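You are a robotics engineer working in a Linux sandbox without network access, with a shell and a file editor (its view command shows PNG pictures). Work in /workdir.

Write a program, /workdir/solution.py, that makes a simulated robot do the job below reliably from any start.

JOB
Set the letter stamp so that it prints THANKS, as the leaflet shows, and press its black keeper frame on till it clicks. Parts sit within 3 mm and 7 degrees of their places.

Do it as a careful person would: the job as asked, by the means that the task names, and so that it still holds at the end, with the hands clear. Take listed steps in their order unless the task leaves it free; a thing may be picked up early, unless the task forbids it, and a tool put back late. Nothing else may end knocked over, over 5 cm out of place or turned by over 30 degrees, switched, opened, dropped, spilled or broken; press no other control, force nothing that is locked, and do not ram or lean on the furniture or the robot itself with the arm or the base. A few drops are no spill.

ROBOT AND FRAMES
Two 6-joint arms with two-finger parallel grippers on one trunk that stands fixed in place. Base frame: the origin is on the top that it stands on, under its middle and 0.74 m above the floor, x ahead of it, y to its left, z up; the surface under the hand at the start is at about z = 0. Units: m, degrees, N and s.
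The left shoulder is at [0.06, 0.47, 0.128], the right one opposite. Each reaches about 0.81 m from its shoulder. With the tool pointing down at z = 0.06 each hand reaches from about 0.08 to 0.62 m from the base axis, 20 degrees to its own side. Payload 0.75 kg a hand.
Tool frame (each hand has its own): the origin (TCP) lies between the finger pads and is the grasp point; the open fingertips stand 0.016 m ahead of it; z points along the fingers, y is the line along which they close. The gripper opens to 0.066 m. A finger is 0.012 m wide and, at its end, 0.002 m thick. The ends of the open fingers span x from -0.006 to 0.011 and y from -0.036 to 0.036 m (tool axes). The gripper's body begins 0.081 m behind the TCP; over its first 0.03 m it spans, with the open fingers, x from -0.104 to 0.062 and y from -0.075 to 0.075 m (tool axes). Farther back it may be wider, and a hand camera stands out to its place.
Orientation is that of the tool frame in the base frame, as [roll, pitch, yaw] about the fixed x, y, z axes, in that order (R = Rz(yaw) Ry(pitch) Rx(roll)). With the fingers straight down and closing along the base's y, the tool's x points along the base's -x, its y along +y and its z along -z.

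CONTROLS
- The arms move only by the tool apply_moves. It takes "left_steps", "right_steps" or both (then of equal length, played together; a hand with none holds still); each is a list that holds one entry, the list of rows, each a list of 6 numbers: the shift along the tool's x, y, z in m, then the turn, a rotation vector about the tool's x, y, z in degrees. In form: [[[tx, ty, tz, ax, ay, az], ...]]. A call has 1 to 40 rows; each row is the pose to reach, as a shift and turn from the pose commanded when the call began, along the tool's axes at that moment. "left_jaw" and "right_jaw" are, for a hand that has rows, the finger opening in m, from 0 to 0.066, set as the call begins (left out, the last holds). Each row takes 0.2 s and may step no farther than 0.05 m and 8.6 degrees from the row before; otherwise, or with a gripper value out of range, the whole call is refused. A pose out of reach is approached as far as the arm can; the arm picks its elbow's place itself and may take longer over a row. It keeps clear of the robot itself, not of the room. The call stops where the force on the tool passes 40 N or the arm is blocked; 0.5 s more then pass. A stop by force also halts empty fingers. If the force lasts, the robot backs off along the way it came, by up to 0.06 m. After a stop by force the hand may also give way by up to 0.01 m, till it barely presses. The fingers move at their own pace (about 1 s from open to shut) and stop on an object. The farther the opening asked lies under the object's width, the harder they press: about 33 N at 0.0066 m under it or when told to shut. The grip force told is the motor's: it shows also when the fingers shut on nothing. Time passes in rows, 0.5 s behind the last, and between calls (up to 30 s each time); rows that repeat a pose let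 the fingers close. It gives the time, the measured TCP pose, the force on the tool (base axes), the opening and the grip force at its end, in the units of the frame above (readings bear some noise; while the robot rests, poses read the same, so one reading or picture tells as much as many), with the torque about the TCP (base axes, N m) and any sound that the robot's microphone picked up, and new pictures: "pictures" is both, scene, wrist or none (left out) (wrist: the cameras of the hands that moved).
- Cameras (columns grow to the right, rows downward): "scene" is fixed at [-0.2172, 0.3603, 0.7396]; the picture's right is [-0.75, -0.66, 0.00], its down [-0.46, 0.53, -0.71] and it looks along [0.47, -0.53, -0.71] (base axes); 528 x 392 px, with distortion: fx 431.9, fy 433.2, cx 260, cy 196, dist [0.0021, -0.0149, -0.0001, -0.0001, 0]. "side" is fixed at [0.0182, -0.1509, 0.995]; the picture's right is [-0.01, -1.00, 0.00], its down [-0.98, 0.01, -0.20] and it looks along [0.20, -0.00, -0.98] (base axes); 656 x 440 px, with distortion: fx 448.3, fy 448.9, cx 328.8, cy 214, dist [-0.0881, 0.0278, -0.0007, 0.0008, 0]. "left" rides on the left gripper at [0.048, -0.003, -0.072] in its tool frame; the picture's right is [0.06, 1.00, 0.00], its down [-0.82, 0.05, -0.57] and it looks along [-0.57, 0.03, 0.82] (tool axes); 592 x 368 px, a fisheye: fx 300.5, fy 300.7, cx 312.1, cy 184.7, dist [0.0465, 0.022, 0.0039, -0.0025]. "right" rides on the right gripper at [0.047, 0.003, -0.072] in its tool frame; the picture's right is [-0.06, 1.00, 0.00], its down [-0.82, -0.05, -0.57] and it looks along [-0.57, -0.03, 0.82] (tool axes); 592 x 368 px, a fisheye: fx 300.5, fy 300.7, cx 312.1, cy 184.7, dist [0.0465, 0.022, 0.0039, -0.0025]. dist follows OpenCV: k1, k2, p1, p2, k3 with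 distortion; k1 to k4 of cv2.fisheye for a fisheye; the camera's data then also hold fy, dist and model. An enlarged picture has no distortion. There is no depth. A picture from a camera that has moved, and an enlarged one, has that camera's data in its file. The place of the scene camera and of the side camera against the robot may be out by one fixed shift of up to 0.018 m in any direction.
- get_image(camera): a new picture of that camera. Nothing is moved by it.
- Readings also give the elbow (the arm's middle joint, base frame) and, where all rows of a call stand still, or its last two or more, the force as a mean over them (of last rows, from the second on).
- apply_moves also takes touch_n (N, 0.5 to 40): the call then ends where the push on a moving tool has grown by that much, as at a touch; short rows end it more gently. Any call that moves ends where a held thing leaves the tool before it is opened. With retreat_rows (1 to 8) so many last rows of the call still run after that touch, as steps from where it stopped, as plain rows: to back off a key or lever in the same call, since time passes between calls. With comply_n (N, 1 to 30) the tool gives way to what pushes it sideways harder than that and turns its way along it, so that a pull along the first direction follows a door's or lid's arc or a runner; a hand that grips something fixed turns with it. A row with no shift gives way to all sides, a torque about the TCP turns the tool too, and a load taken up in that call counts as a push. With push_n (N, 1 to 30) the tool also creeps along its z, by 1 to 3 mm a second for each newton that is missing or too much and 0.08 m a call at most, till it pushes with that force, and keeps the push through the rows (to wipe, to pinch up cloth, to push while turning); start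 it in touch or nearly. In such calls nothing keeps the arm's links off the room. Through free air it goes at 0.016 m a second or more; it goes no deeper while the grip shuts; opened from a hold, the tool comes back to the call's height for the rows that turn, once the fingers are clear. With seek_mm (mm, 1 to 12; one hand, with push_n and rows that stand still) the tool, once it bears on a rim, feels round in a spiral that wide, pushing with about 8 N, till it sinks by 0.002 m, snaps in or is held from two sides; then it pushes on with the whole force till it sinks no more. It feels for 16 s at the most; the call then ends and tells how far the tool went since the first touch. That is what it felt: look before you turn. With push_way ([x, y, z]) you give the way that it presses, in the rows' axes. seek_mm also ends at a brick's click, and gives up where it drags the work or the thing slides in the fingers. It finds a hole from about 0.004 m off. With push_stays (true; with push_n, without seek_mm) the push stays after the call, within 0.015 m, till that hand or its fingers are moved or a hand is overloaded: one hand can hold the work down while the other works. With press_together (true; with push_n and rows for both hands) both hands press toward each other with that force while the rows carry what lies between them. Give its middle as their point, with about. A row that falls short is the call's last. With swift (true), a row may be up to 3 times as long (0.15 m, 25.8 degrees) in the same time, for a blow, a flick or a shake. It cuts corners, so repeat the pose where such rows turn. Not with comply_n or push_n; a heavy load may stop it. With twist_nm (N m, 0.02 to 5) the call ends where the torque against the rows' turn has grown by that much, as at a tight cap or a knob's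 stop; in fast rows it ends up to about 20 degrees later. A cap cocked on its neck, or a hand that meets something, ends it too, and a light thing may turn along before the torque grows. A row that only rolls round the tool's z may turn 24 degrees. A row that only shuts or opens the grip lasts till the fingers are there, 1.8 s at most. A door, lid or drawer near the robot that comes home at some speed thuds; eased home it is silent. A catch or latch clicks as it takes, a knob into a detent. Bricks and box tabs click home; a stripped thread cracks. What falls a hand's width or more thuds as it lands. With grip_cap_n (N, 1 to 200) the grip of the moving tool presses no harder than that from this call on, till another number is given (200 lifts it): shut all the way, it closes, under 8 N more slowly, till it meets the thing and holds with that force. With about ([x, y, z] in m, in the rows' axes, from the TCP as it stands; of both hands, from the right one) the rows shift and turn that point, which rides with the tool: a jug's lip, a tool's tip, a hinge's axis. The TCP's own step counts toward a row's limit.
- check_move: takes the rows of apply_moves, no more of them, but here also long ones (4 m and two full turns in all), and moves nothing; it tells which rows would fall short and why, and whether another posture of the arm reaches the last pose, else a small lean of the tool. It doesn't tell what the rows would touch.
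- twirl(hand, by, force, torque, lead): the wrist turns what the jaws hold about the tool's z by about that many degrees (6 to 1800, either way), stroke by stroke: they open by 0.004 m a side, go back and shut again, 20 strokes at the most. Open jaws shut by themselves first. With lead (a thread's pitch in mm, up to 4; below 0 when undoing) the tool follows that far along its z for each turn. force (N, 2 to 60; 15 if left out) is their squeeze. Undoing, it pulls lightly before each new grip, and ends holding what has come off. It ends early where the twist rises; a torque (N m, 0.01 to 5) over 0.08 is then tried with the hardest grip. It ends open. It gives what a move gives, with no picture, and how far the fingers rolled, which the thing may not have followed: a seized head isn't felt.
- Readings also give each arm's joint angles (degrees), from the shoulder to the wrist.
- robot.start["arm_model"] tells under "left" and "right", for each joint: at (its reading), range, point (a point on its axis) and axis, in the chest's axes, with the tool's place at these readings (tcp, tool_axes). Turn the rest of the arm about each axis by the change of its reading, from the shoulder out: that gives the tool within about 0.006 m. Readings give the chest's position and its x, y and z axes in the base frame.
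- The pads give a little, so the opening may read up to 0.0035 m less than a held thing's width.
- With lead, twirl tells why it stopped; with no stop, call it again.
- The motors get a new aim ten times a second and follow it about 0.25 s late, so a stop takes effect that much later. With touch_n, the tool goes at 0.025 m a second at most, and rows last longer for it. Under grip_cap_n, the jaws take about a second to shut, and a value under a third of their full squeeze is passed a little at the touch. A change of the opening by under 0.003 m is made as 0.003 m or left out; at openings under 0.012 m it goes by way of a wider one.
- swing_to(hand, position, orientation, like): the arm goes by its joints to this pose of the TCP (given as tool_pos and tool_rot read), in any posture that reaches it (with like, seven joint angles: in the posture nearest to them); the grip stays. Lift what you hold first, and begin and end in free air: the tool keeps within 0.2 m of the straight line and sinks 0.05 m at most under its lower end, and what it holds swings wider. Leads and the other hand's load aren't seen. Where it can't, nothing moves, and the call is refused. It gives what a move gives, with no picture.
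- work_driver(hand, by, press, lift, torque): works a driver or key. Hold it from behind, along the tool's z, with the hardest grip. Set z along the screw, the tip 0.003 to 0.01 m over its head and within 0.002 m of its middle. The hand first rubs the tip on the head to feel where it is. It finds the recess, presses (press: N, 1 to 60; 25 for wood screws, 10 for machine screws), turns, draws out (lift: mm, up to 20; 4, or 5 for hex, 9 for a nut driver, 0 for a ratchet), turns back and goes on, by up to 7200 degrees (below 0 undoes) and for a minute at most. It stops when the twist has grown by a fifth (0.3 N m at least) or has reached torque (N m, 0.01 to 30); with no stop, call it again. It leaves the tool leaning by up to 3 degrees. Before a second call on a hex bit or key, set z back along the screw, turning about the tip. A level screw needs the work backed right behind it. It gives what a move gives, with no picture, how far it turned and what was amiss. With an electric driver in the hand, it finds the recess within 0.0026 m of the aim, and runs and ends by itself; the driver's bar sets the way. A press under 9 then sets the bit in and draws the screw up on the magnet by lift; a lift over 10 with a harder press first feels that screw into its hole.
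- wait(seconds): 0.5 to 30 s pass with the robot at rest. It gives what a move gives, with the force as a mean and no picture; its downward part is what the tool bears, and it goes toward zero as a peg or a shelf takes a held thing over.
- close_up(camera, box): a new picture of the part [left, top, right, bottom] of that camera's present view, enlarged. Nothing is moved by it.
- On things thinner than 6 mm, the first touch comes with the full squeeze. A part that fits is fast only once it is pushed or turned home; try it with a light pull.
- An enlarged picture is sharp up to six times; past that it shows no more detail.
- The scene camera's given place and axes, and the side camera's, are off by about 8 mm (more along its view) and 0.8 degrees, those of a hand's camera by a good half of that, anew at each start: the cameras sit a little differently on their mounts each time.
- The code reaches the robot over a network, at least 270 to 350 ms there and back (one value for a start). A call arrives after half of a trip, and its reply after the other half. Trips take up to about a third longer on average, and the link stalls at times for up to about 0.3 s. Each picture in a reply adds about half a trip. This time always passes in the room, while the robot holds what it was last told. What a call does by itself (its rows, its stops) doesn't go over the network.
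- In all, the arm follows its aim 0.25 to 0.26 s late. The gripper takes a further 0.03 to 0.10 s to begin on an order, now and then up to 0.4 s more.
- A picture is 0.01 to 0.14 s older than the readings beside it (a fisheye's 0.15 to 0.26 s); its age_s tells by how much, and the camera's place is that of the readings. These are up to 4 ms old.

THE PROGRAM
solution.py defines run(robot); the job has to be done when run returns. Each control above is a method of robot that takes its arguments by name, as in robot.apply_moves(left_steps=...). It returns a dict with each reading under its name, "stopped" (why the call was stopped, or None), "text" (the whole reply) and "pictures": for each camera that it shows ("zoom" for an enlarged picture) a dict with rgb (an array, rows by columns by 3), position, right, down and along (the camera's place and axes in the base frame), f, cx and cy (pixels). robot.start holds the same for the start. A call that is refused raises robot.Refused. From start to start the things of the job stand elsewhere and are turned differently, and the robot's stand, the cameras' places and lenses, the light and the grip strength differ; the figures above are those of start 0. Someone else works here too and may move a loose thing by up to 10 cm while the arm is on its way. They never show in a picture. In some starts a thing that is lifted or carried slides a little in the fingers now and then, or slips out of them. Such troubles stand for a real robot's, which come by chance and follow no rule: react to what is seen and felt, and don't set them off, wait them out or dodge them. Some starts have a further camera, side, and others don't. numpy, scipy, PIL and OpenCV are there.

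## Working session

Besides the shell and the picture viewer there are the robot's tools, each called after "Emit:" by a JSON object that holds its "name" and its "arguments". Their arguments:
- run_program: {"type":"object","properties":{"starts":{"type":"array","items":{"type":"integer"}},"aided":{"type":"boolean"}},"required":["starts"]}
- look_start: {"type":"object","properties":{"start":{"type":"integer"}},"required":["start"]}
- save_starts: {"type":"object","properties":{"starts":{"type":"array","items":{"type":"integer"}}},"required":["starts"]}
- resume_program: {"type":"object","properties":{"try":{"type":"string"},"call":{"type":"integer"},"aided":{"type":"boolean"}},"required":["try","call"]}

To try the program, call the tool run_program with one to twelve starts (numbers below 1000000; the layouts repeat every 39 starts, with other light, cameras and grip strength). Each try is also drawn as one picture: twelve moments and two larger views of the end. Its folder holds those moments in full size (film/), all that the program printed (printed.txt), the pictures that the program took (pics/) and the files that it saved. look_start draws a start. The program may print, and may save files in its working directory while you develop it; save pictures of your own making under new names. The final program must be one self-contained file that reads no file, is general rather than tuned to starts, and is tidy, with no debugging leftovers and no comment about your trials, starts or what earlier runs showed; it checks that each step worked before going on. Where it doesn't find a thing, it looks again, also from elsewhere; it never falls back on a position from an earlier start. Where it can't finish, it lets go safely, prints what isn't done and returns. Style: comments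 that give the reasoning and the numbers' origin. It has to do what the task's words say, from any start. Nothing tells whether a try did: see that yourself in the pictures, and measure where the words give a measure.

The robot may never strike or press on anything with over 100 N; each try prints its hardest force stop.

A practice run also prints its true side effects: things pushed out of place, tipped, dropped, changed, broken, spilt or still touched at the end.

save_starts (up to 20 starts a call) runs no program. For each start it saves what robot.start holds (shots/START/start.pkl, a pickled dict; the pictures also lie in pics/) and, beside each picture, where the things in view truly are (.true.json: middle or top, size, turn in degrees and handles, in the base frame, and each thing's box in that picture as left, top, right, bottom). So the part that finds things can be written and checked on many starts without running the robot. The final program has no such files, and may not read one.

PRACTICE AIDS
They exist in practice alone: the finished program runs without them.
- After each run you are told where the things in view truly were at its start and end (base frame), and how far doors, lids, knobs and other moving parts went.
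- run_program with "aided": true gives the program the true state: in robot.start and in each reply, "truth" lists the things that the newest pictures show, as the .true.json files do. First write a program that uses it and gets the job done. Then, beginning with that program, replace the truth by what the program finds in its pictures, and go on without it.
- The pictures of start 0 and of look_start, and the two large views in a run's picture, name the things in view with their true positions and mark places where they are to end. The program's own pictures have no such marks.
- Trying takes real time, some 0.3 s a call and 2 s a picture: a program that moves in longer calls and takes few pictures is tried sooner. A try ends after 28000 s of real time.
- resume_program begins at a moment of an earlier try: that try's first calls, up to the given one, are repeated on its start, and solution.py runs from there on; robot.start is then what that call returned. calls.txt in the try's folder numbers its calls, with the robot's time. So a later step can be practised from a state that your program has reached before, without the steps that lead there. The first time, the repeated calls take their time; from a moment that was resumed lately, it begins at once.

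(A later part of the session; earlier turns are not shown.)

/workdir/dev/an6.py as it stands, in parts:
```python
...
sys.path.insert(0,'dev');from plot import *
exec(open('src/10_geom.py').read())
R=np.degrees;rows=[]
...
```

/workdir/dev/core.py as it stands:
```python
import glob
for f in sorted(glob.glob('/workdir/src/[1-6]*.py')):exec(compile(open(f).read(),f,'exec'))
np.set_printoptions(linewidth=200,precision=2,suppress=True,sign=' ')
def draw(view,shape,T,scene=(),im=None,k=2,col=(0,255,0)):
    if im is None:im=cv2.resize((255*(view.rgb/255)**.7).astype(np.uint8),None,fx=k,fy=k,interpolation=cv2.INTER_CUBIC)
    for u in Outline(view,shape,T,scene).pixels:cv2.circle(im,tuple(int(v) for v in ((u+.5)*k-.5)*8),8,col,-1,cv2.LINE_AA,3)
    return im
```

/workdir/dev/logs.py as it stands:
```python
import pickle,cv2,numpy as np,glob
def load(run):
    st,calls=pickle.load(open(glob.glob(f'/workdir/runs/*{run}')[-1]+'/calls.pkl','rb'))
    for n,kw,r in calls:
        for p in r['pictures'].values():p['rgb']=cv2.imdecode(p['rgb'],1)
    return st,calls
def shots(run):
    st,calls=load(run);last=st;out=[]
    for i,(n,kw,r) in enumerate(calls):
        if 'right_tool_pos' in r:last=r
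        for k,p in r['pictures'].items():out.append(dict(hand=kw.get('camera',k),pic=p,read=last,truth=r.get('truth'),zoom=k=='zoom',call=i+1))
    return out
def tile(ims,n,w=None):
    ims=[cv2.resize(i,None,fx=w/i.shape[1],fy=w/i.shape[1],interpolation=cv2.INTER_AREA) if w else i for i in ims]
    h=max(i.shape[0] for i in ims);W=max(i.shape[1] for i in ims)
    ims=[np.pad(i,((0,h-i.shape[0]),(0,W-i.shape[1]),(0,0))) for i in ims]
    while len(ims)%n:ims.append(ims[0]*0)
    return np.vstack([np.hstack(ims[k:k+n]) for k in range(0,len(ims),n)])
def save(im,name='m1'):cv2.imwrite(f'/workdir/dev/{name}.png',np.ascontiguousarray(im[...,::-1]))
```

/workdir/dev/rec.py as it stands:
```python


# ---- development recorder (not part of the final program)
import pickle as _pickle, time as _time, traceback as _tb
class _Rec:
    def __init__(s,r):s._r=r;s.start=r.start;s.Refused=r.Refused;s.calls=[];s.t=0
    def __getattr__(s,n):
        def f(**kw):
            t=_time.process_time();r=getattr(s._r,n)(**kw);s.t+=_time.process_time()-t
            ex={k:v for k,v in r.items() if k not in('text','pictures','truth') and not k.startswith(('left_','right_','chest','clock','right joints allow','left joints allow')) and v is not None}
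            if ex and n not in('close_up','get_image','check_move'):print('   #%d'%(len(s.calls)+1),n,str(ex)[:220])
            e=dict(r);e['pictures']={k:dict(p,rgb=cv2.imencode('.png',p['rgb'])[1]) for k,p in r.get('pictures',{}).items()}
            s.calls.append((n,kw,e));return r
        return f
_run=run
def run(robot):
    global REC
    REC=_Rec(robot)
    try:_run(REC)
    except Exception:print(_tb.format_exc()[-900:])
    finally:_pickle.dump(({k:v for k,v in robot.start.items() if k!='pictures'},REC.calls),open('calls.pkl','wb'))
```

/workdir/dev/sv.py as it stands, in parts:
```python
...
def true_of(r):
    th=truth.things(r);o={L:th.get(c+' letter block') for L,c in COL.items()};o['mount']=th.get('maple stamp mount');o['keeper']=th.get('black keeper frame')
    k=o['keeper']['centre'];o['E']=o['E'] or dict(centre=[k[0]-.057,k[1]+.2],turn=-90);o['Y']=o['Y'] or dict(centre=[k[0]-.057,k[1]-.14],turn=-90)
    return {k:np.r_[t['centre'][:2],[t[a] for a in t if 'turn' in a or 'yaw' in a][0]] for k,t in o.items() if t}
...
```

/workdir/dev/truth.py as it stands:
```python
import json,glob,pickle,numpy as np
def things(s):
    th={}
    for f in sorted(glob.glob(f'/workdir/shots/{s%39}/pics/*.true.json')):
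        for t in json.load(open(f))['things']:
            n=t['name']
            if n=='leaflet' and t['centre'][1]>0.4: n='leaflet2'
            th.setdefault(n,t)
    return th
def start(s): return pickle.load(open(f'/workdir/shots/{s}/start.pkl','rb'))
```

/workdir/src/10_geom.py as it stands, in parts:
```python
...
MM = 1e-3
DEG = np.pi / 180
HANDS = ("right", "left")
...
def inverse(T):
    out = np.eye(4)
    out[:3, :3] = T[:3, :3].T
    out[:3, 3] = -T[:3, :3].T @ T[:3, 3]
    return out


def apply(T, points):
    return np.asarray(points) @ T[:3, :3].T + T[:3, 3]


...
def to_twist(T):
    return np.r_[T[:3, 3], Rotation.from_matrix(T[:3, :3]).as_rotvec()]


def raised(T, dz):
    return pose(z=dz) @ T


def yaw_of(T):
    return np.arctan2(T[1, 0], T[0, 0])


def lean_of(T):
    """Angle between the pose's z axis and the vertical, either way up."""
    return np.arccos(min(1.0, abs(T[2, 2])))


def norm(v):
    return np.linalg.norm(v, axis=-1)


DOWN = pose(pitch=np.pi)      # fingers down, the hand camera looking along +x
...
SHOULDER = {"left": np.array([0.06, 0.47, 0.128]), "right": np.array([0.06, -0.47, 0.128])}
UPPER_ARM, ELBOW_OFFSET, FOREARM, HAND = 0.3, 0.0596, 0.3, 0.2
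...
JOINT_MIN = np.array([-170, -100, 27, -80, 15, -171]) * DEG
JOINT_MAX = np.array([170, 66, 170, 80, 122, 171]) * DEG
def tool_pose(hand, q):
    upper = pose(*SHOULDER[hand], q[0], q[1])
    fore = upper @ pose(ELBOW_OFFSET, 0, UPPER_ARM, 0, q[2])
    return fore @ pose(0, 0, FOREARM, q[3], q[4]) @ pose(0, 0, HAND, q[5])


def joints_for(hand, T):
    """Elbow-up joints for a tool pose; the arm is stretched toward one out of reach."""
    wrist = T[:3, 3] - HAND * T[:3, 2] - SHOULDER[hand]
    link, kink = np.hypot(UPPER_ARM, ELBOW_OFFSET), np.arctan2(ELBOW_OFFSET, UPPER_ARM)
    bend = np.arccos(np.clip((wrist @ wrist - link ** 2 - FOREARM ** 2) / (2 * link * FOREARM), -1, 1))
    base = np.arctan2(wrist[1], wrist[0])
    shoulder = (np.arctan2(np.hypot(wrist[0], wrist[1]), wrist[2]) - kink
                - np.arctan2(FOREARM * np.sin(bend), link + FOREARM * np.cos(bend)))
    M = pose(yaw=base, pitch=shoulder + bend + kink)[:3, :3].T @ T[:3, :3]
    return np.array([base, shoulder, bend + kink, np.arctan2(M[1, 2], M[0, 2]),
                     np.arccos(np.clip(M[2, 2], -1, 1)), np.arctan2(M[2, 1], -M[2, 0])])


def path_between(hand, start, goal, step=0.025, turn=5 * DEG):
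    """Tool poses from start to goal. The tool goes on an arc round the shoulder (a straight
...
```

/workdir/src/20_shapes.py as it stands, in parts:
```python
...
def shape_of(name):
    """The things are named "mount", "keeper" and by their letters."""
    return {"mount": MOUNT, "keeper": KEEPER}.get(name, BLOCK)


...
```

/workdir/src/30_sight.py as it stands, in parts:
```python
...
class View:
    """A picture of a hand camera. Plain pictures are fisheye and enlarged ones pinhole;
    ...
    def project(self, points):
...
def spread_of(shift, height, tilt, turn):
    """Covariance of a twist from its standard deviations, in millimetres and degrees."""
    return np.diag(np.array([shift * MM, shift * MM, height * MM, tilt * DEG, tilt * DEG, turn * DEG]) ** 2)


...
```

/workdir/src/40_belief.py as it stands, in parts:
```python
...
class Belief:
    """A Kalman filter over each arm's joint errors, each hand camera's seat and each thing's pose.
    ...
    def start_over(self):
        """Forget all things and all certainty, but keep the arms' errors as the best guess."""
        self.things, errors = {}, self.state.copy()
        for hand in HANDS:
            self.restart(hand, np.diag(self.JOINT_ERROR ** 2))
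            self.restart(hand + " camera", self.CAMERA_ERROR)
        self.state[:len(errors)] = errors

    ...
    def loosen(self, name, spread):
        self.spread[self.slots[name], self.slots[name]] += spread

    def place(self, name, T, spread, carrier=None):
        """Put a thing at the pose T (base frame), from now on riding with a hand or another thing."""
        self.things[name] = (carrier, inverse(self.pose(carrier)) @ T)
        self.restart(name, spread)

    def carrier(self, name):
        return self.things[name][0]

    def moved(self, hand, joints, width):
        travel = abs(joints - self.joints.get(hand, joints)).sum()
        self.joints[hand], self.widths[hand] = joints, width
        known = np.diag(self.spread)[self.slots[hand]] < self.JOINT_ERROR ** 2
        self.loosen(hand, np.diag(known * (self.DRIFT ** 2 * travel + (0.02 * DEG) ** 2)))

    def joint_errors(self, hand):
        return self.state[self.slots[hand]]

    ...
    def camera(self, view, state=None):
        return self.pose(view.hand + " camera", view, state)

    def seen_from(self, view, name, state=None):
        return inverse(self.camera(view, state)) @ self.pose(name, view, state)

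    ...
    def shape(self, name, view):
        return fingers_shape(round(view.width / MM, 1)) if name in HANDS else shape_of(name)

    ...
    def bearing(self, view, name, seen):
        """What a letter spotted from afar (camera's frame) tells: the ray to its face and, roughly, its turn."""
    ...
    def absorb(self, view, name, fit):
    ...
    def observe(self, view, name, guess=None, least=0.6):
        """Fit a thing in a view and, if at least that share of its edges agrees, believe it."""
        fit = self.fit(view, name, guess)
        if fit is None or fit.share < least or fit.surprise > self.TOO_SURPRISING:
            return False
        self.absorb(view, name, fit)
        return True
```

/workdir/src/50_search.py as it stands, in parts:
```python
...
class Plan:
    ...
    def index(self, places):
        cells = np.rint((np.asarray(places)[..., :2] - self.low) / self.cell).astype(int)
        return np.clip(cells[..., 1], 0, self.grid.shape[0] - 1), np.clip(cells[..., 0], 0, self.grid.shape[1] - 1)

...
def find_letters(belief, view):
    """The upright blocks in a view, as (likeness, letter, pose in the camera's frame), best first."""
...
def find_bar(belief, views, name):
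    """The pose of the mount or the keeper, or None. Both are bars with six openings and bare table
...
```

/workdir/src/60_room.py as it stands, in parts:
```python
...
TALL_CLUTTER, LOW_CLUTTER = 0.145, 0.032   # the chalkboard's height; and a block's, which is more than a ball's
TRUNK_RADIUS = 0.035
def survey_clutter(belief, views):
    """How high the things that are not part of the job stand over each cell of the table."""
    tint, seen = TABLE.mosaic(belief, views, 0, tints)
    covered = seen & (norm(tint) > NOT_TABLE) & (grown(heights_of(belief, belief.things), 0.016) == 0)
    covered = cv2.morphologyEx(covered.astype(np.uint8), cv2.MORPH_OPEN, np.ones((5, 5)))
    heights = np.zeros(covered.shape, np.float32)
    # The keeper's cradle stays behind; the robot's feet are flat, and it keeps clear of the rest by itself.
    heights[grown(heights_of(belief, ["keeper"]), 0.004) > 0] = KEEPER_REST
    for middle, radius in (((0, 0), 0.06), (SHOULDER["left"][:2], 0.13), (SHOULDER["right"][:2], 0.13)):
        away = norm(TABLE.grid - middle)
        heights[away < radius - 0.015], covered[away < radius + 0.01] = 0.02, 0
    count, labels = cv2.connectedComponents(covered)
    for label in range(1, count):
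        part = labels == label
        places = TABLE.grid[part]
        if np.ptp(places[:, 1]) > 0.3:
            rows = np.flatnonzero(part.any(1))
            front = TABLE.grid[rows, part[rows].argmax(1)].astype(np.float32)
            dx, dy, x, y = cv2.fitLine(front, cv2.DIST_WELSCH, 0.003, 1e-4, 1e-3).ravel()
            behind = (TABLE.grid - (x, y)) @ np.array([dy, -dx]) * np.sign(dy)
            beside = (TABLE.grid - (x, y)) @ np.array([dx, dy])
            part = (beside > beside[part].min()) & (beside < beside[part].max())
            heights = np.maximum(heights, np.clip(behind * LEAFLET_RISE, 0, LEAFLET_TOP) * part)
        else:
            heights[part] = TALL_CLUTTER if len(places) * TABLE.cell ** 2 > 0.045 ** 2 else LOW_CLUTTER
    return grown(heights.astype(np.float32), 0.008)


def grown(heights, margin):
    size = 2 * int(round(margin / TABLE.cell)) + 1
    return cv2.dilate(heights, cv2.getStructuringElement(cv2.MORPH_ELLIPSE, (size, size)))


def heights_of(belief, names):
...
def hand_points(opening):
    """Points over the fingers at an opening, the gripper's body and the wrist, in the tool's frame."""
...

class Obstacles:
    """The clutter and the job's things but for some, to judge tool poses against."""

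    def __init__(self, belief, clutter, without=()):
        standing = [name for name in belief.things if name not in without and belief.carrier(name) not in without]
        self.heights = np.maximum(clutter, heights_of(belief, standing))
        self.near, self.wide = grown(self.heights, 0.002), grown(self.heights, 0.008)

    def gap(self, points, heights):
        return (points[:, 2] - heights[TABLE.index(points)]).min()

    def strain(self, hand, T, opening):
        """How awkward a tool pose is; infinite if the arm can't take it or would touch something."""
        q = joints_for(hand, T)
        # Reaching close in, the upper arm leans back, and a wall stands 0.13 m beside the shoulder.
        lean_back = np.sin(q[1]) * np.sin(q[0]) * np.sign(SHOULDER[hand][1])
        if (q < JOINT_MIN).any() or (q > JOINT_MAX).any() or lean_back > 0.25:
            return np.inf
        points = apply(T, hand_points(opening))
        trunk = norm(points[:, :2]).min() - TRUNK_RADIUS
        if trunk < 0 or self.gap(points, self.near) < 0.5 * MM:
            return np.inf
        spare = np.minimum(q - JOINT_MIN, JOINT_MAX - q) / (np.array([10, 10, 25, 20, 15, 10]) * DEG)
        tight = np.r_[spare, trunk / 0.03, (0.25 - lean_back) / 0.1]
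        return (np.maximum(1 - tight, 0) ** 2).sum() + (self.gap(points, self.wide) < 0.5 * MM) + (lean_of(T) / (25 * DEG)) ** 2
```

View /workdir/dev/m1.png

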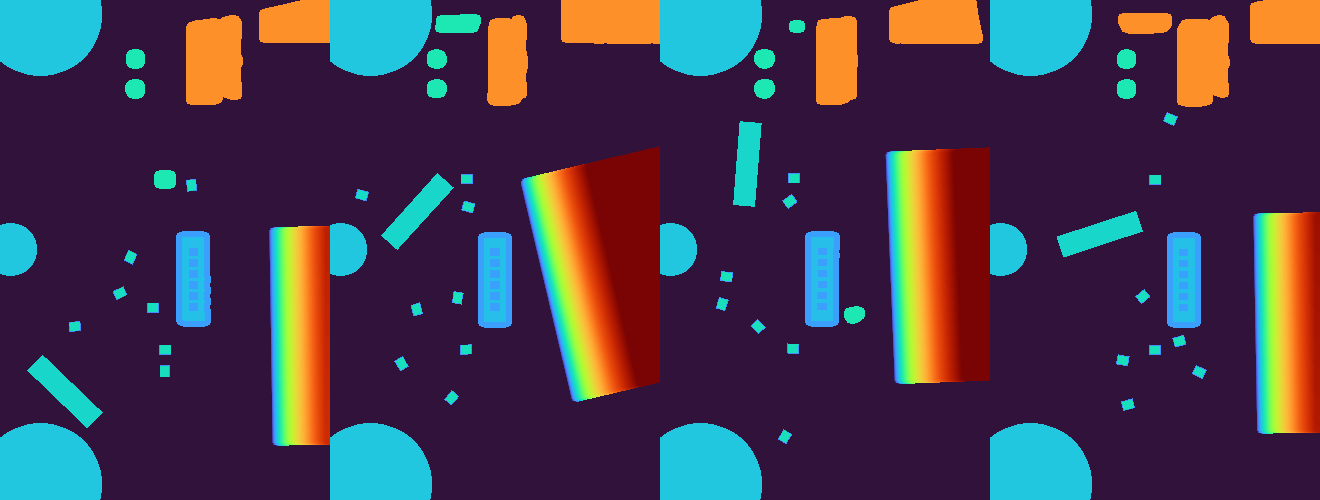

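```bash
cd /workdir; sed -i 's/^MAPLE = .*/MAPLE = 0.43          # red over blue: 0.6 to 0.7 for the mount and 0.2 to 0.25 for the black keeper/' src/50_search.py; ls runs/007_start6; tail -8 runs/007_start6/printed.txt | cut -c1-400; python3 - <<'E'
import pickle,sys,numpy as np
sys.path.insert(0,'dev')
import truth
st=truth.start(0);m=st['arm_model']['right'];print(m['range'],m['at'])
L=pickle.load(open('runs/007_start6/log.pkl','rb'));print(type(L),len(L))
for e in L:
    r=e if isinstance(e,dict) else [x for x in e if isinstance(x,dict)][-1]
    r=r.get('r',r)
    if 'right_joint angles' in r:print(r['right_tool_pos'],r['right_joint angles'],r['right_elbow'],r['right_ft_force'],r.get('stopped'))
    else:print(list(r)[:8]);break
E
```

```text
calls.pkl
calls.txt
film
film.png
fric.pkl
log.pkl
pics
printed.txt
solution.py
    308 apply_moves {'hardest press of base, trunk or arm so far': '48 N', 'stops so far': 1}
    309 apply_moves {'hardest press of base, trunk or arm so far': '48 N', 'stops so far': 1}
    310 apply_moves {'hardest press of base, trunk or arm so far': '48 N', 'stops so far': 1}
    311 apply_moves {'hardest press of base, trunk or arm so far': '48 N', 'stops so far': 1}
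    312 apply_moves {'hardest press of base, trunk or arm so far': '48 N', 'stops so far': 1}
    313 apply_moves {'hardest press of base, trunk or arm so far': '48 N', 'stops so far': 1}
    314 apply_moves {'hardest press of base, trunk or arm so far': '48 N', 'stops so far': 1}
    315 apply_moves {'hardest press of base, trunk or arm so far': '48 N', 'stops so far': 1}
[[-175.0, 175.0], [-104.0, 70.0], [0.0, 0.0], [2.0, 178.0], [-175.0, 175.0], [-105.0, 126.0], [-175.0, 175.0]] [5.31, -0.74, 0.0, 82.61, 0.03, 99.21, 5.2]
<class 'list'> 10
['tag', 'pic', 'p', 'R', 'q', 'w', 'F', 'cp']
```

```bash
cd /workdir; python3 - <<'E'
import pickle,numpy as np
C=pickle.load(open('runs/007_start6/calls.pkl','rb'))
C=C[1] if isinstance(C,tuple) else C
first=None
for i,c in enumerate(C):
    r=c[-1]
    if any('hardest' in k for k in r) and first is None:first=i
print(first)
for i,c in enumerate(C):
    r=c[-1]
    if 'right_elbow' in r and (abs(i-first)<4 or (r['right_elbow'][1]<-.51 and i%12==0)):print(i,c[0],r['right_tool_pos'],r['right_joint angles'],r['right_elbow'],r['right_ft_force'],str(r.get('stopped'))[:150],[v for k,v in r.items() if 'hardest' in k])
E
```

```text
250
247 apply_moves [0.1917, -0.3019, 0.097] [52.1, -21.1, 0.0, 137.3, -0.1, 64.6, 22.2] [0.028, -0.5109, 0.429] [6.3, 4.6, -0.2] None []
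248 apply_moves [0.1892, -0.3015, 0.0972] [52.7, -21.5, 0.0, 137.6, -0.1, 64.7, 22.9] [0.0269, -0.5129, 0.4292] [7.5, 5.0, -0.2] None []
249 apply_moves [0.188, -0.303, 0.0963] [52.6, -21.5, 0.0, 137.8, -0.1, 64.8, 23.5] [0.0269, -0.5129, 0.4292] [11.7, 6.8, -1.7] None []
250 apply_moves [0.1866, -0.3051, 0.0943] [52.6, -21.5, 0.0, 138.3, -0.1, 64.9, 24.2] [0.0269, -0.5129, 0.4292] [15.7, 8.9, -5.0] None ['33 N']
251 apply_moves [0.1844, -0.3078, 0.0913] [52.6, -21.5, 0.0, 139.0, -0.1, 64.7, 25.7] [0.0269, -0.5129, 0.4292] [-0.2, -0.3, -2.7] stopped in row 1 (right hand): the arm was blocked (upper arm on something outside); the commanded pose is now the measured one ['48 N']
252 apply_moves [0.1848, -0.3081, 0.0911] [52.5, -21.5, 0.0, 138.9, -0.2, 64.7, 25.0] [0.0269, -0.5129, 0.4292] [-5.2, -3.1, -2.9] None ['48 N']
253 apply_moves [0.1876, -0.3092, 0.0913] [51.8, -21.3, 0.0, 138.7, -0.2, 64.7, 24.2] [0.0271, -0.512, 0.4289] [-5.8, -4.1, -2.0] None ['48 N']
```

```bash
cd /workdir; python3 - <<'E'
s=open('src/10_geom.py').read()
s=s.replace('''def joints_for(hand, T):
    """Elbow-up joints for a tool pose; the arm is stretched toward one out of reach."""''','''def joints_for(hand, T, least_bend=0.0):
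    """Elbow-up joints for a tool pose; the arm is stretched toward one out of reach."""''')
s=s.replace("(2 * link * FOREARM), -1, 1))","(2 * link * FOREARM), -1, np.cos(least_bend)))")
s=s.replace('''def yaw_of(T):''','''def at_height(T, z):
    return raised(T, z - T[2, 3])


def yaw_of(T):''')
open('src/10_geom.py','w').write(s)
s=open('src/60_room.py').read()
s=s[:s.index('class Obstacles')]+'''class Obstacles:
    """The clutter and all but some of the job's things, to judge tool poses against."""

    def __init__(self, belief, clutter, without=()):
        self.belief = belief
        standing = [name for name in belief.things if name not in without and belief.carrier(name) not in (*without, *HANDS)]
        self.heights = np.maximum(clutter, heights_of(belief, standing))
        self.near, self.wide = grown(self.heights, 0.002), grown(self.heights, 0.008)

    def gap(self, points, heights):
        return (points[:, 2] - heights[TABLE.index(points)]).min()

    def margins(self, hand, T, points):
        """The room left to each joint's end, the trunk and the wall; 1 or more is comfortable, below 0 impossible."""
        q = joints_for(hand, T) - self.belief.joint_errors(hand)
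        joints = np.minimum(q - JOINT_MIN, JOINT_MAX - q) / (np.array([10, 10, 25, 20, 15, 10]) * DEG)
        # Reaching close in, the upper arm leans back. It would meet the wall beside the robot at 0.29.
        lean_back = np.sin(q[1]) * np.sin(q[0]) * np.sign(SHOULDER[hand][1])
        return np.r_[joints, (norm(points[:, :2]).min() - TRUNK_RADIUS) / 0.03, (0.25 - lean_back) / 0.1]

    def strain(self, hand, T, opening):
        """How awkward a pose near the table is, with the way down to it; infinite if it can't be taken."""
        points, hover = apply(T, hand_points(opening)), at_height(T, max(T[2, 3], TRAVEL_HEIGHT))
        margins = self.margins(hand, T, points)
        if margins.min() < 0 or self.gap(points, self.near) < 0.5 * MM:
            return np.inf
        margins = np.minimum(margins, self.margins(hand, hover, points))
        if margins.min() < 0:
            return np.inf
        return (np.maximum(1 - margins, 0) ** 2).sum() + (self.gap(points, self.wide) < 0.5 * MM) + (lean_of(T) / (25 * DEG)) ** 2

    def route(self, hand, start, goal, carried):
        """Corners of the lowest clear way between two tool poses, or None. carried: points riding with the tool."""
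        middle = joints_for(hand, start) / 2 + joints_for(hand, goal) / 2
        side = np.sign(SHOULDER[hand][1])
        detour = pose(0.27, 0.15 * side, 0, -side * 57 * DEG - middle[5]) @ DOWN      # free of wall, trunk and leaflet
        lowest = max(TRAVEL_HEIGHT, min(start[2, 3], goal[2, 3]))
        for z in lowest + np.array([0, 0.04, 0.08, 0.13]):
            for via in ([], [detour]):
                corners = [at_height(start, max(z, start[2, 3]))] + [at_height(T, z) for T in via] + [at_height(goal, max(z, goal[2, 3]))]
                way = [T for a, b in zip(corners, corners[1:]) for T in path_between(hand, a, b)]
                if all(self.passable(hand, T, carried) for T in way[:-1]):
                    return corners + [goal]
        return None

    def passable(self, hand, T, carried):
        points = apply(T, carried)
        margins = np.delete(self.margins(hand, T, points), 2)      # an arm at full stretch just passes farther in
        return margins.min() > -0.15 and self.gap(points, self.wide) > 0


TRAVEL_HEIGHT = 0.09      # of the TCP: whatever hangs from it then clears the set stamp by 14 mm
'''
open('src/60_room.py','w').write(s)
E
cat > src/65_arm.py <<'E'


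# ---------------------------------------------------------------- moving an arm

class Setback(Exception):
    """A step went wrong in a way that a fresh look and another go may mend."""


class Arm:
    """Takes true tool poses and tells the motors what gets them there, allowing for the joints' errors,
    their sag and their friction. A joint stops short of its aim, so it is led in the way it goes."""

    def __init__(self, robot, belief, hand):
        self.robot, self.belief, self.hand = robot, belief, hand
        self.read(robot.start)
        self.lose_track()

    def read(self, reply):
        measured = pose(*reply[self.hand + "_tool_pos"], *np.radians(reply[self.hand + "_tool_rot"][::-1]))
        self.reply, self.reading, self.width = reply, joints_for(self.hand, measured), reply[self.hand + "_width"]
        self.belief.moved(self.hand, self.reading, self.width)

    def lose_track(self):
        """At the start and after a stop, the commanded pose is known only to be near the measured one."""
        self.aim, self.goal = tool_pose(self.hand, self.reading), self.reading
        self.trim, self.aim_known = np.zeros(6), False

    @property
    def pose(self):
        return self.belief.pose(self.hand)

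    @property
    def held(self):
        return [name for name in self.belief.things if self.belief.carrier(name) == self.hand]

    def readings_for(self, T):
        return joints_for(self.hand, T, least_bend=12 * DEG) - self.belief.joint_errors(self.hand)

    def aim_for(self, q, way):
        # Degrees of sag and play, fitted to slow moves of each joint in both directions.
        fore = FOREARM * np.sin(q[1] + q[2])
        reach = fore + UPPER_ARM * np.sin(q[1]) + ELBOW_OFFSET * np.cos(q[1])
        sag = np.array([0, 2.6 * reach, 1.6 * fore, 0, 0, 0]) * DEG
        play = np.array([0.4, 1.7 * reach, 0.65, 0.15, 0.22, 0.35]) * DEG
        return tool_pose(self.hand, q + way * (play + self.trim) - sag)

    def send(self, aims, jaw=None, **options):
        if jaw is not None:
            options[self.hand + "_jaw"] = float(jaw)
        for first in range(0, len(aims), 40):
            part = aims[first:first + 40]
            rows = [(to_twist(inverse(self.aim) @ T) / [1, 1, 1, DEG, DEG, DEG]).tolist() for T in part]
            self.read(self.robot.apply_moves(**{self.hand + "_steps": [rows]}, **options))
            self.aim = part[-1]
            if self.reply["stopped"]:
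                self.lose_track()
                raise Setback(self.reply["stopped"])

    def follow(self, postures, **options):
        """Go through postures, given as joint readings, and come to rest at the last."""
        way, aims = np.zeros(6), []
        for q in postures:
            going = abs(q - self.goal) > 0.05 * DEG
            way, self.goal = np.where(going, np.sign(q - self.goal), way), np.where(going, q, self.goal)
            aims.append(self.aim_for(q, way))
        # The joints that bear no weight would creep on under their lead, so it is taken off them.
        self.goal = postures[-1]
        self.send(aims + [aims[-1], self.aim_for(self.goal, way * [0, 1, 1, 0, 1, 0])], **options)
        return way

    def line(self, start, goal, step=0.025):
        return [self.readings_for(T) for T in path_between(self.hand, start, goal, step)]

    def travel(self, corners, jaw=None):
        """Go through tool poses, pausing at each so that no corner is cut, to one in free air."""
        postures, last = [], self.pose
        for T in corners:
            if norm(to_twist(inverse(last) @ T)) > MM or not postures:
                postures += self.line(last, T)
                postures.append(postures[-1])
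            last = T
        self.trim = np.zeros(6)
        self.follow(postures[:-1], jaw=jaw)
        if not self.aim_known:
            self.robot.swing_to(hand=self.hand, position=self.aim[:3, 3].tolist(), like=self.reply[self.hand + "_joint angles"],
                                orientation=Rotation.from_matrix(self.aim[:3, :3]).as_euler("xyz", degrees=True).tolist())
            self.aim_known = True
            self.follow([self.goal])

    def rise(self, dz, step=0.012, **options):
        """Straight up or down from the last goal."""
        start = tool_pose(self.hand, self.goal + self.belief.joint_errors(self.hand))
        self.follow(self.line(start, raised(start, dz), step), **options)

    def miss(self, goal, point):
        """How far a point of the tool (tool's frame) lies sideways of its goal; a degree of turn counts as 0.5 mm."""
        off = apply(self.pose, point) - apply(goal, point)
        return np.hypot(norm(off[:2]), yaw_of(self.pose @ inverse(goal)) / DEG * 0.5 * MM)

    def settle(self, goal, top, point, within):
        """Come down on a goal from the height top, again until the readings agree. Small moves only stick
        and slip, but a whole approach repeats to 0.3 mm, so each one is trimmed by the last one's miss."""
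        above = at_height(goal, top)
        run_up = self.readings_for(above) - np.array([0.7, 0, 0, 0.5, 0, 0.9]) * DEG
        for _ in range(6):
            up = at_height(self.pose, top)
            postures = self.line(self.pose, up) + self.line(up, above) + [run_up] * 2 + [self.readings_for(above)] * 2
            way = self.follow(postures + self.line(above, goal, 0.01))
            if self.miss(goal, point) < within:
                return
            self.trim = np.clip(self.trim + 0.7 * way * (self.goal - self.reading), -DEG, DEG)

    def grip(self, opening):
        self.send([self.aim], jaw=opening)

    def look(self):
        self.send([self.aim], pictures="wrist")
        return View(self.hand, self.reply["pictures"][self.hand], self.reading, self.width, self.held)

    def look_closer(self, view, name):
        """An enlarged picture of a thing that a view has just shown."""
        pixels = view.project(apply(self.belief.seen_from(view, name), np.vstack(shape_of(name).corners)))
        size = np.array(view.rgb.shape[1::-1])
        box = np.r_[np.clip(pixels.min(0) - 30, 0, size - 100), np.clip(pixels.max(0) + 30, 100, size)]
        picture = self.robot.close_up(camera=self.hand, box=[int(v) for v in box])["pictures"]["zoom"]
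        return View(self.hand, picture, self.reading, self.width, self.held)
E
cat > src/68_plan.py <<'E'


# ---------------------------------------------------------------- choosing grasps

Grasp = namedtuple("Grasp", "pose width opening cost crosswise")      # pose: the tool's in the thing's frame

PAD = np.array([4.5, 0, 11]) * MM      # the middle of what the fingers touch, in the tool's frame


def grasps_of(places, widths, pitches=range(-30, 31, 10)):
    """Grasps at places (x, z, cost), closing along the thing's y and, with a second width, along its x.
    The tool may lean about the line along which it closes."""
    return [Grasp(pose(x * MM, 0, z * MM, (90 * across + turn) * DEG, pitch * DEG) @ DOWN @ pose(*-PAD),
                  width * MM, min(width + 11, 66) * MM, cost + 0.05 * (pitch < 0), not across)
            for x, z, cost in places for across, width in enumerate(widths) for turn in (0, 180) for pitch in pitches]


GRASPS = {
    # The fingertips end 5 mm over a block's flange, so they clear the mount when it is seated.
    "block": grasps_of([(0, 18.5, 0), (0, 24, 1.5)], (19, 15)),
    # They end 1.5 mm under the keeper, which has to come down on a mount of its own width.
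    "keeper": grasps_of([(0, 3, 0)], (42,)),
    "mount": grasps_of([(x, 14, abs(x) / 30) for x in (0, -20, 20, -40, 40)], (42,)),
}

Leg = namedtuple("Leg", "cost hand grasp target")


def grasps_for(name):
    return GRASPS.get(name, GRASPS["block"])


def strains(obstacles, T, grasps, only=None):
    """Strain by (hand, grasp's number) of the grasps that can be made on a thing at T."""
    keys = [(hand, k) for hand in HANDS for k in range(len(grasps))] if only is None else only
    found = {(hand, k): obstacles.strain(hand, T @ grasps[k].pose, grasps[k].opening) for hand, k in keys}
    return {key: strain for key, strain in found.items() if strain < np.inf}


def legs_between(obstacles, grasps, starts, target):
    """The ways to set a thing at target, given the strains of picking it up."""
    ends = strains(obstacles, target, grasps, starts)
    return [Leg(starts[hand, k] + strain + grasps[k].cost, hand, grasps[k], target) for (hand, k), strain in ends.items()]


def cheapest(legs):
    return min(legs, key=lambda leg: leg.cost, default=Leg(np.inf, None, None, None))


def lies_free(obstacles, name, T):
    """Whether a thing set down at T has bare table under it and for 8 mm round it."""
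    low, high = (f(np.vstack(shape_of(name).corners), 0) for f in (np.min, np.max))
    under = np.mgrid[low[0]:high[0]:0.004, low[1]:high[1]:0.004, 0:1].reshape(3, -1).T
    return obstacles.gap(apply(T, under), obstacles.wide) >= 0


def plan_carry(obstacles, name, here, targets):
    """The first leg of the best way to bring a thing to one of some poses on the mount: straight there, or by
    way of a stop on the table where one arm hands it to the other or takes it another way round."""
    grasps = grasps_for(name)
    starts = strains(obstacles, here, grasps)
    crosswise = [(hand, k) for hand in HANDS for k in range(len(grasps)) if grasps[k].crosswise]
    best = cheapest(leg for T in targets
                    for leg in legs_between(obstacles, grasps, {key: starts[key] for key in crosswise if key in starts}, T))
    if best.cost < STOP_COST or not starts:
        return best
    ends = {}
    for T in targets:
        for key, strain in strains(obstacles, T, grasps, crosswise).items():
            ends[key] = min(strain + grasps[key[1]].cost, ends.get(key, np.inf))
    few_starts, few_ends = (dict(sorted(some.items(), key=lambda item: item[1])[:12]) for some in (starts, ends))
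    for x, y in STOPS:
        for yaw in range(0, 360, 45):
            stop = pose(x, y, 0, yaw * DEG)
            if lies_free(obstacles, name, stop):
                first = cheapest(legs_between(obstacles, grasps, few_starts, stop))
                if first.cost + STOP_COST < best.cost:
                    onward = [strain + few_ends[key] for key, strain in strains(obstacles, stop, grasps, few_ends).items()]
                    best = cheapest([best, first._replace(cost=first.cost + STOP_COST + min(onward, default=np.inf))])
    return best


STOP_COST = 3.0
STOPS = [(x, y) for x in (0.15, 0.19, 0.23, 0.27) for y in (-0.16, -0.1, -0.05, 0.0, 0.05, 0.1)]


def seats_of(mount, name):
    """The poses in which a letter or the keeper is right on a mount."""
    seat = pose(z=MOUNT_TOP) if name == "keeper" else pose(POCKETS[WORD.index(name)] * MM, 0, MOUNT_TOP - POCKET_DEPTH)
    either_way = name == "keeper" or name in SAME_UPSIDE_DOWN
    return [mount @ seat @ pose(yaw=yaw) for yaw in ((0, np.pi) if either_way else (0,))]
E
cd dev; cat > pl.py <<'E'
from sv import *
import truth,sys
def world(s):
    B=Belief();tr=true_of(s);th=truth.things(s)
    for h in HANDS:B.moved(h,np.zeros(6),.06)
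    for n,v in tr.items():B.place(n,pose(v[0],v[1],.012*(n=='keeper'),v[2]*DEG),spread_of(1,1,1,1))
    H=np.zeros(TABLE.grid.shape[:2],np.float32);k=tr['keeper']
    H[(abs(TABLE.grid-[k[0]+.025,k[1]+.43])<[.035,.08]).all(-1)]=.145
    if 'leaflet' in th:
        t=th['leaflet'];P=apply(inverse(pose(*t['centre'][:2],0,t['yaw']*DEG)),np.dstack([TABLE.grid,H*0]))
        H=np.maximum(H,np.clip((P[...,1]+.0965)*2,0,.27)*(abs(P[...,0])<.21))
    return B,grown(H.astype(np.float32),.008)
for s in map(int,sys.argv[1:]) if sys.argv[1:] else range(39):
    B,H=world(s);out=[];t=time.time()
    for n in list(WORD)+['keeper']:
        if n not in B.things:out.append(n+'?');continue
        O=Obstacles(B,H,[n]);seats=seats_of(B.pose('mount'),n);leg=plan_carry(O,n,B.pose(n),seats)
        if leg.hand:out.append('%s:%s%.1f%s'%(n[0],leg.hand[0],leg.cost,'' if leg.target[2,3]>0 else '*'))
        else:out.append('%s:NO-%s'%(n[0],'end' if strains(O,B.pose(n),grasps_for(n)) else 'PICK'))
        B.place(n,seats[0],spread_of(1,1,1,1),'mount')
    print(s,*out,'%.0fs'%(time.time()-t),flush=True)
E
python3 pl.py
```

```text
0 T:l3.1* H:r0.0 A:l3.0* N:r0.3 K:r0.4 S:r0.1 k:r1.0 1s
1 T:r0.0 H:l3.0* A:r0.0 N:r0.0 K:r0.0 S:r0.0 k:r1.0 0s
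2 T:r0.7 H:r2.3 A:l5.8* N:r3.9 K:r3.8 S:r4.0 k:r3.2 3s
3 T:r1.4 H:r0.3 A:r2.1 N:r0.0 K:r0.0 S:r0.3 k:r1.0 0s
4 T:l3.0* H:r0.3 A:l3.3* N:r1.0 K:r1.0 S:r0.2 k:r1.0 1s
5 T:l0.2 H:r0.3 A:l0.0 N:r0.4 K:r1.6 S:r1.3 k:r1.1 0s
6 T:r0.0 H:r0.4 A:r0.3 N:r0.3 K:r0.3 S:r0.3 k:r1.0 0s
7 T:r0.0 H:r0.3 A:l0.3 N:r0.3 K:r0.4 S:r0.9 k:r1.0 0s
8 T:l3.0* H:r0.0 A:r0.0 N:r0.0 K:r0.0 S:r0.3 k:r1.0 0s
9 T:r0.1 H:r0.0 A:r0.1 N:r0.0 K:r0.0 S:r0.3 k:r1.0 0s
10 T:r0.2 H:r0.0 A:r0.0 N:r0.6 K:r1.0 S:r1.3 k:r1.0 0s
11 T:r0.0 H:r0.0 A:l1.0 N:r2.6 K:l1.1 S:r1.6 k:r1.0 0s
12 T:r3.0* H:r3.0* A:l2.2 N:r3.4* K:r4.0* S:l2.6 k:l2.4 2s
13 T:l3.0* H:r0.3 A:r0.8 N:r0.0 K:l1.4 S:r0.0 k:r1.0 0s
14 T:r1.4 H:r0.4 A:r0.4 N:r0.3 K:r0.3 S:r0.3 k:r1.2 0s
15 T:r0.0 H:r0.0 A:r0.0 N:r0.5 K:r0.4 S:l1.3 k:r1.0 0s
16 T:l0.0 H:r0.0 A:l1.0 N:r0.7 K:r1.7 S:r1.9 k:r1.0 0s
17 T:r3.5* H:r3.3* A:l4.0* N:r3.0* K:r3.0* S:r4.3* k:l1.9 3s
18 T:r4.2 H:r2.9 A:r1.8 N:r2.3 K:r0.7 S:r0.3 k:r2.5 1s
19 T:l3.0* H:r0.3 A:r0.3 N:r0.3 K:r0.3 S:r0.0 k:r1.0 0s
20 T:r0.0 H:r0.0 A:l2.2 N:r0.3 K:r3.6* S:r0.0 k:r1.0 0s
21 T:l0.0 H:r0.5 A:l0.0 N:r2.7 K:r3.7* S:r1.0 k:r1.0 1s
22 T:r1.0 H:r1.0 A:r0.6 N:r0.8 K:r2.0 S:l0.7 k:r1.7 0s
23 T:l3.0* H:r0.0 A:l1.7 N:r0.0 K:r0.4 S:r0.4 k:r1.0 0s
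24 T:r4.9* H:l0.4 A:l0.1 N:r0.0 K:r0.2 S:r0.3 k:r1.0 0s
25 T:l0.1 H:r0.3 A:r0.3 N:r0.3 K:r2.1 S:l0.4 k:r1.0 0s
26 T:l0.0 H:r0.8 A:l0.5 N:r2.1 K:r3.6 S:NO-end k:r1.8 1s
27 T:r0.5 H:r0.4 A:r0.3 N:r0.0 K:r0.0 S:r0.3 k:r1.0 0s
28 T:l0.0 H:r0.4 A:l0.0 N:r0.0 K:l0.1 S:r0.0 k:r1.0 0s
29 T:r0.1 H:r0.3 A:r0.6 N:r1.0 K:r1.0 S:r0.8 k:r1.6 0s
30 T:r2.5 H:r0.0 A:r0.0 N:r0.3 K:r0.3 S:r0.0 k:r1.0 0s
31 T:l1.5 H:r0.0 A:l0.0 N:r0.4 K:r0.8 S:l1.6 k:r1.0 0s
32 T:l0.0 H:l0.5 A:l0.3 N:r0.0 K:r0.0 S:r0.3 k:r1.0 0s
33 T:r0.4 H:r0.4 A:l0.0 N:l0.0 K:r0.4 S:r0.0 k:r1.0 0s
34 T:r0.1 H:r1.4 A:r0.5 N:r0.5 K:r3.4 S:l0.6 k:r1.5 0s
35 T:l1.0 H:r3.0* A:l0.0 N:l0.3 K:r1.3 S:r0.5 k:l1.3 0s
36 T:r0.4 H:r0.9 A:l5.3* N:r2.7 K:r3.9 S:r5.1 k:r2.4 2s
37 T:l2.9 H:r0.0 A:r0.0 N:r0.0 K:r0.0 S:r0.0 k:r1.0 0s
38 T:r0.0 H:r0.0 A:l3.3* N:r0.4 K:r1.7 S:r1.4 k:r1.2 1s
```

```bash
cd /workdir; python3 - <<'E'
s=open('src/60_room.py').read()
s=s.replace('''    heights[grown(heights_of(belief, ["keeper"]), 0.004) > 0] = KEEPER_REST
''','''    heights[heights_of(belief, ["keeper"]) > 0] = 0.006
''').replace("# The keeper's cradle stays behind; the robot's feet are flat, and it keeps clear of the rest by itself.","# Nothing can be set down on the keeper's cradle or on the robot's flat feet.")
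open('src/60_room.py','w').write(s)
E
cat > src/70_job.py <<'E'


# ---------------------------------------------------------------- the job

class Unfinished(Exception):
    """The job can't be carried on."""


# Hand poses (x, y, lean in degrees) for the survey. The fingers leave a strip 0.11 m wide of each
# picture clear, so the strips lie 0.08 m apart; the hands lean to see the middle, which is far from both.
SURVEY = {"left": [(0.29, 0.07, -14), (0.21, 0.10, -3), (0.32, 0.15, 6), (0.22, 0.20, 15), (0.30, 0.29, 15)],
          "right": [(0.29, -0.35, 15), (0.23, -0.27, 15), (0.32, -0.19, 15), (0.21, -0.13, 10), (0.32, -0.09, -2), (0.22, -0.05, -12)]}
WIDE_OPEN = 0.066


def looking_down(hand, x, y, lean=0.0, z=0.25):
    return pose(x, y, z, -np.sign(SHOULDER[hand][1]) * 90 * DEG, lean * DEG) @ DOWN


PARKING = {"left": looking_down("left", 0.30, 0.38), "right": looking_down("right", 0.32, -0.38)}


def levelled(T, z):
    return pose(T[0, 3], T[1, 3], z, yaw_of(T))


def nearest(poses, T):
    return min(poses, key=lambda other: norm(to_twist(inverse(T) @ other) * [10, 10, 10, 1, 1, 1]))


class Job:
    def __init__(self, robot):
        self.robot, self.belief = robot, Belief()
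        self.arms = {hand: Arm(robot, self.belief, hand) for hand in HANDS}
        self.clutter = np.zeros(TABLE.grid.shape[:2], np.float32)
        self.to_do = [*WORD, "keeper", "click"]

    def obstacles(self, *without):
        return Obstacles(self.belief, self.clutter, without)

    # ---- finding things

    def survey(self):
        views = []
        for hand in ("left", "right"):
            arm = self.arms[hand]
            for place in SURVEY[hand]:
                arm.travel([looking_down(hand, *place)], WIDE_OPEN)
                views.append(arm.look())
            if hand == "left":
                arm.travel([PARKING[hand]])
        self.read_survey(views)

    def read_survey(self, views):
        belief = self.belief
        for _ in range(2):      # the second time round, the arms' errors are known from the start
            belief.start_over()
            for view in views:
                belief.moved(view.hand, view.joints, view.width)
                belief.observe(view, view.hand)
                self.note_letters(view)
        for name in ("mount", "keeper"):
            T = find_bar(belief, views, name)
            if T is not None:
                belief.place(name, T, spread_of(6, 0.3, 0.1, 2))
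                for view in views:
                    belief.observe(view, name)
        for arm in self.arms.values():
            arm.read(arm.reply)
        self.clutter = survey_clutter(belief, views)

    def note_letters(self, view, steepest=0.0):
        """Follow up the loose blocks in a view; gives their letters. One that is far from its place has been moved."""
        belief, noted = self.belief, []
        for _, letter, seen in find_letters(belief, view):
            T = belief.camera(view) @ seen
            if letter in noted or self.clutter[TABLE.index(T[:3, 3])] > TALL_CLUTTER:
                continue
            if letter in belief.things:
                if belief.carrier(letter):
                    continue
                if letter in SAME_UPSIDE_DOWN and T[:3, 0] @ belief.pose(letter)[:3, 0] < 0:
                    seen = seen @ pose(yaw=np.pi)
            if letter not in belief.things or belief.bearing(view, letter, seen).surprise > belief.TOO_SURPRISING:
                print("found", letter, T[:2, 3].round(3))
                belief.place(letter, belief.camera(view) @ seen, spread_of(60, 0.1, 0.1, 10))
            belief.absorb(view, letter, belief.bearing(view, letter, seen))
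            noted.append(letter)
        return noted

    def locate(self, arm, name):
        """Fit a thing that should lie under the hand."""
        view = arm.look()
        before = self.belief.pose(name)
        self.note_letters(view)
        if not self.belief.observe(view, name):
            raise Setback(f"{name} is not where it was")
        if norm(self.belief.pose(name)[:2, 3] - before[:2, 3]) > 0.02:
            raise Setback(f"{name} has been moved")

    # ---- carrying things

    def travel(self, arm, goal, jaw=None):
        carried = [hand_points(max(round(arm.width, 3), jaw or 0))]
        for name in arm.held:
            carried += [apply(inverse(arm.pose) @ self.belief.pose(name), corners) for corners in shape_of(name).corners]
        corners = self.obstacles().route(arm.hand, arm.pose, goal, np.vstack(carried))
        if corners is None:
            raise Setback("no clear way")
        arm.travel(corners, jaw)

    def call_up(self, hand):
        """The arm of that hand, with the other one out of its way."""
        for other in self.arms.values():
            if other.hand != hand and norm(other.pose[:3, 3] - PARKING[other.hand][:3, 3]) > 0.05:
                self.travel(other, PARKING[other.hand])
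        return self.arms[hand]

    def pick_up(self, arm, name, grasp):
        belief = self.belief
        self.travel(arm, at_height(belief.pose(name) @ grasp.pose, TRAVEL_HEIGHT), grasp.opening)
        self.locate(arm, name)
        goal = belief.pose(name) @ grasp.pose
        arm.settle(goal, goal[2, 3] + 0.025, PAD, 1.2 * MM)
        arm.grip(0)
        if not -5 * MM < arm.width - grasp.width < 2 * MM:
            arm.grip(grasp.opening)
            raise Setback(f"the fingers closed to {arm.width / MM:.0f} mm on {name}")
        # Closing, the fingers draw the thing to their middle and square it.
        in_hand = inverse(grasp.pose)
        in_hand[[0, 2], 3] = (inverse(arm.pose) @ belief.pose(name))[[0, 2], 3]
        belief.place(name, arm.pose @ in_hand, spread_of(1.5, 1.5, 2.5, 1.5), arm.hand)
        arm.rise(0.02)

    def check_hold(self, arm, name, view):
        self.belief.loosen(name, spread_of(0.3, 0.3, 0.7, 0.3))
        if not self.belief.observe(arm.look_closer(view, name), name, least=0.45):
            raise Setback(f"{name} is not in the fingers as it was")

    def tool_for(self, arm, name, target):
        return target @ inverse(self.belief.pose(name)) @ arm.pose

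    def set_down(self, arm, name, leg):
        self.travel(arm, at_height(self.tool_for(arm, name, leg.target), TRAVEL_HEIGHT))
        self.check_hold(arm, name, arm.look())
        goal = self.tool_for(arm, name, leg.target)
        arm.settle(raised(goal, 4 * MM), goal[2, 3] + 0.035, PAD, 3 * MM)
        arm.rise(goal[2, 3] - arm.pose[2, 3] - 0.5 * MM)
        arm.grip(leg.grasp.opening)
        self.belief.place(name, levelled(self.belief.pose(name), 0), spread_of(4, 0.1, 0.1, 4))
        arm.rise(0.03)

    def seat(self, arm, name, leg):
        belief = self.belief
        seat = inverse(belief.pose("mount")) @ leg.target
        clear, depth = (22 * MM, 3 * MM) if name == "keeper" else (POCKET_DEPTH, 0)

        def goal(height):
            return self.tool_for(arm, name, raised(belief.pose("mount") @ seat, height))

        def look():
            view = arm.look()
            self.check_hold(arm, name, view)
            if not belief.observe(view, "mount"):
                raise Setback("mount is not where it was")

        self.travel(arm, at_height(goal(0), TRAVEL_HEIGHT))
        look()
        for _ in range(3):
            ready = goal(clear + 3.5 * MM)
            point = (inverse(arm.pose) @ belief.pose(name))[:3, 3]
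            arm.settle(ready, ready[2, 3] + 0.025, point, 0.5 * MM)
            look()
            print("  miss %.1f" % (arm.miss(goal(0), point) / MM), (to_twist(inverse(belief.pose("mount") @ seat) @ belief.pose(name)) / [MM, MM, MM, DEG, DEG, DEG]).round(1))
            if arm.miss(goal(clear), point) < 0.8 * MM:
                break
        arm.rise(goal(depth)[2, 3] - arm.pose[2, 3], step=0.003)
        off = to_twist(inverse(belief.pose("mount") @ seat) @ belief.pose(name))
        print("  down", (off / [MM, MM, MM, DEG, DEG, DEG]).round(1), arm.reply[arm.hand + "_ft_force"])
        if off[2] > clear - 3.5 * MM:
            arm.rise(0.02)
            raise Setback(f"{name} did not go in")
        arm.grip(leg.grasp.opening)
        belief.loosen("mount", spread_of(1, 0, 0, 1))
        belief.place(name, belief.pose("mount") @ seat, spread_of(0.5, 2, 2, 1), "mount")
        arm.rise(0.03)
        view = arm.look()
        print("  after", belief.observe(view, "mount"), belief.observe(arm.look_closer(view, name), name),
              (to_twist(inverse(belief.pose("mount") @ seat) @ belief.pose(name)) / [MM, MM, MM, DEG, DEG, DEG]).round(1))

    def fit(self, name):
        for _ in range(3):
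            leg = plan_carry(self.obstacles(name), name, self.belief.pose(name), seats_of(self.belief.pose("mount"), name))
            print(name, leg.hand, "%.1f" % leg.cost, leg.target[:3, 3].round(3))
            arm = self.call_up(leg.hand)
            self.pick_up(arm, name, leg.grasp)
            if leg.target[2, 3] > 5 * MM:
                return self.seat(arm, name, leg)
            self.set_down(arm, name, leg)

    def work(self):
        self.survey()
        for name in [*WORD, "keeper"]:
            self.fit(name)


def run(robot):
    Job(robot).work()
E
cat > dev/mk.sh <<'E'
#!/bin/sh
# development build: the program, then extra files, then the recorder
cd /workdir; cat src/[1-9]*.py "$@" dev/rec.py > solution.py; python3 -m py_compile solution.py
E
chmod +x dev/mk.sh; sed -i 's/\[1-6\]\*/[1-9]*/' dev/core.py
cd dev; cat > cov.py <<'E'
from sv import *
B=Belief();V={v.hand:v for i,v in zip(range(7),views('011_start35',B))};best=0
for h in HANDS:
    for p in SURVEY[h]:
        T=looking_down(h,*p);q=joints_for(h,T);v=V[h];v.joints=q
        st=TABLE.look(B,v,.03)[1];best=np.maximum(best,cv2.erode(st,np.ones((13,13))))
        print(h,p,(q/DEG).round(),Obstacles(B,0*st).margins(h,T,apply(T,hand_points(.066))).min().round(2))
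im=cv2.applyColorMap(np.clip((best-.6)/.4*255,0,255).astype(np.uint8),cv2.COLORMAP_TURBO)[...,::-1].copy()
for s in range(39):
    for n,v in true_of(s).items():r,c=TABLE.index(v[:2]);cv2.circle(im,(int(c),int(r)),2,(255,255,255),-1)
save(im[::-1])
E
python3 cov.py
```

```text
right (0.29, -0.35, 15) [ 37. -14. 102. -12. 101. -55.] 1.09
right (0.23, -0.27, 15) [ 56. -11.  99.  -9. 104. -35.] 0.99
right (0.32, -0.19, 15) [ 52.  13.  71. -10. 108. -40.] 0.9
right (0.21, -0.13, 10) [ 68.   9.  75.  -4. 105. -23.] 1.11
right (0.32, -0.09, -2) [ 55.  21.  58.   1. 100. -35.] 1.22
right (0.22, -0.05, -12) [ 67.  10.  73.   5.  85. -23.] 1.85
left (0.29, 0.07, -14) [-57.  12.  71.  -8.  85.  33.] 1.75
left (0.21, 0.1, -3) [-67.   6.  78.  -1.  93.  23.] 1.94
left (0.32, 0.15, 6) [-53.  14.  67.   4. 103.  38.] 1.24
left (0.22, 0.2, 15) [-64.   0.  87.   7. 106.  28.] 1.05
left (0.3, 0.29, 15) [-44.  -5.  93.  11. 102.  47.] 1.3
```

View /workdir/dev/m1.png

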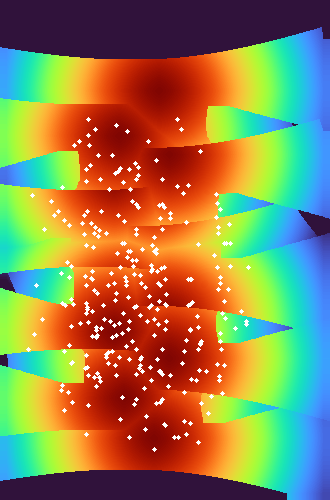

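```bash
cd /workdir; dev/mk.sh; wc -l solution.py
```

```text
1247 solution.py
```

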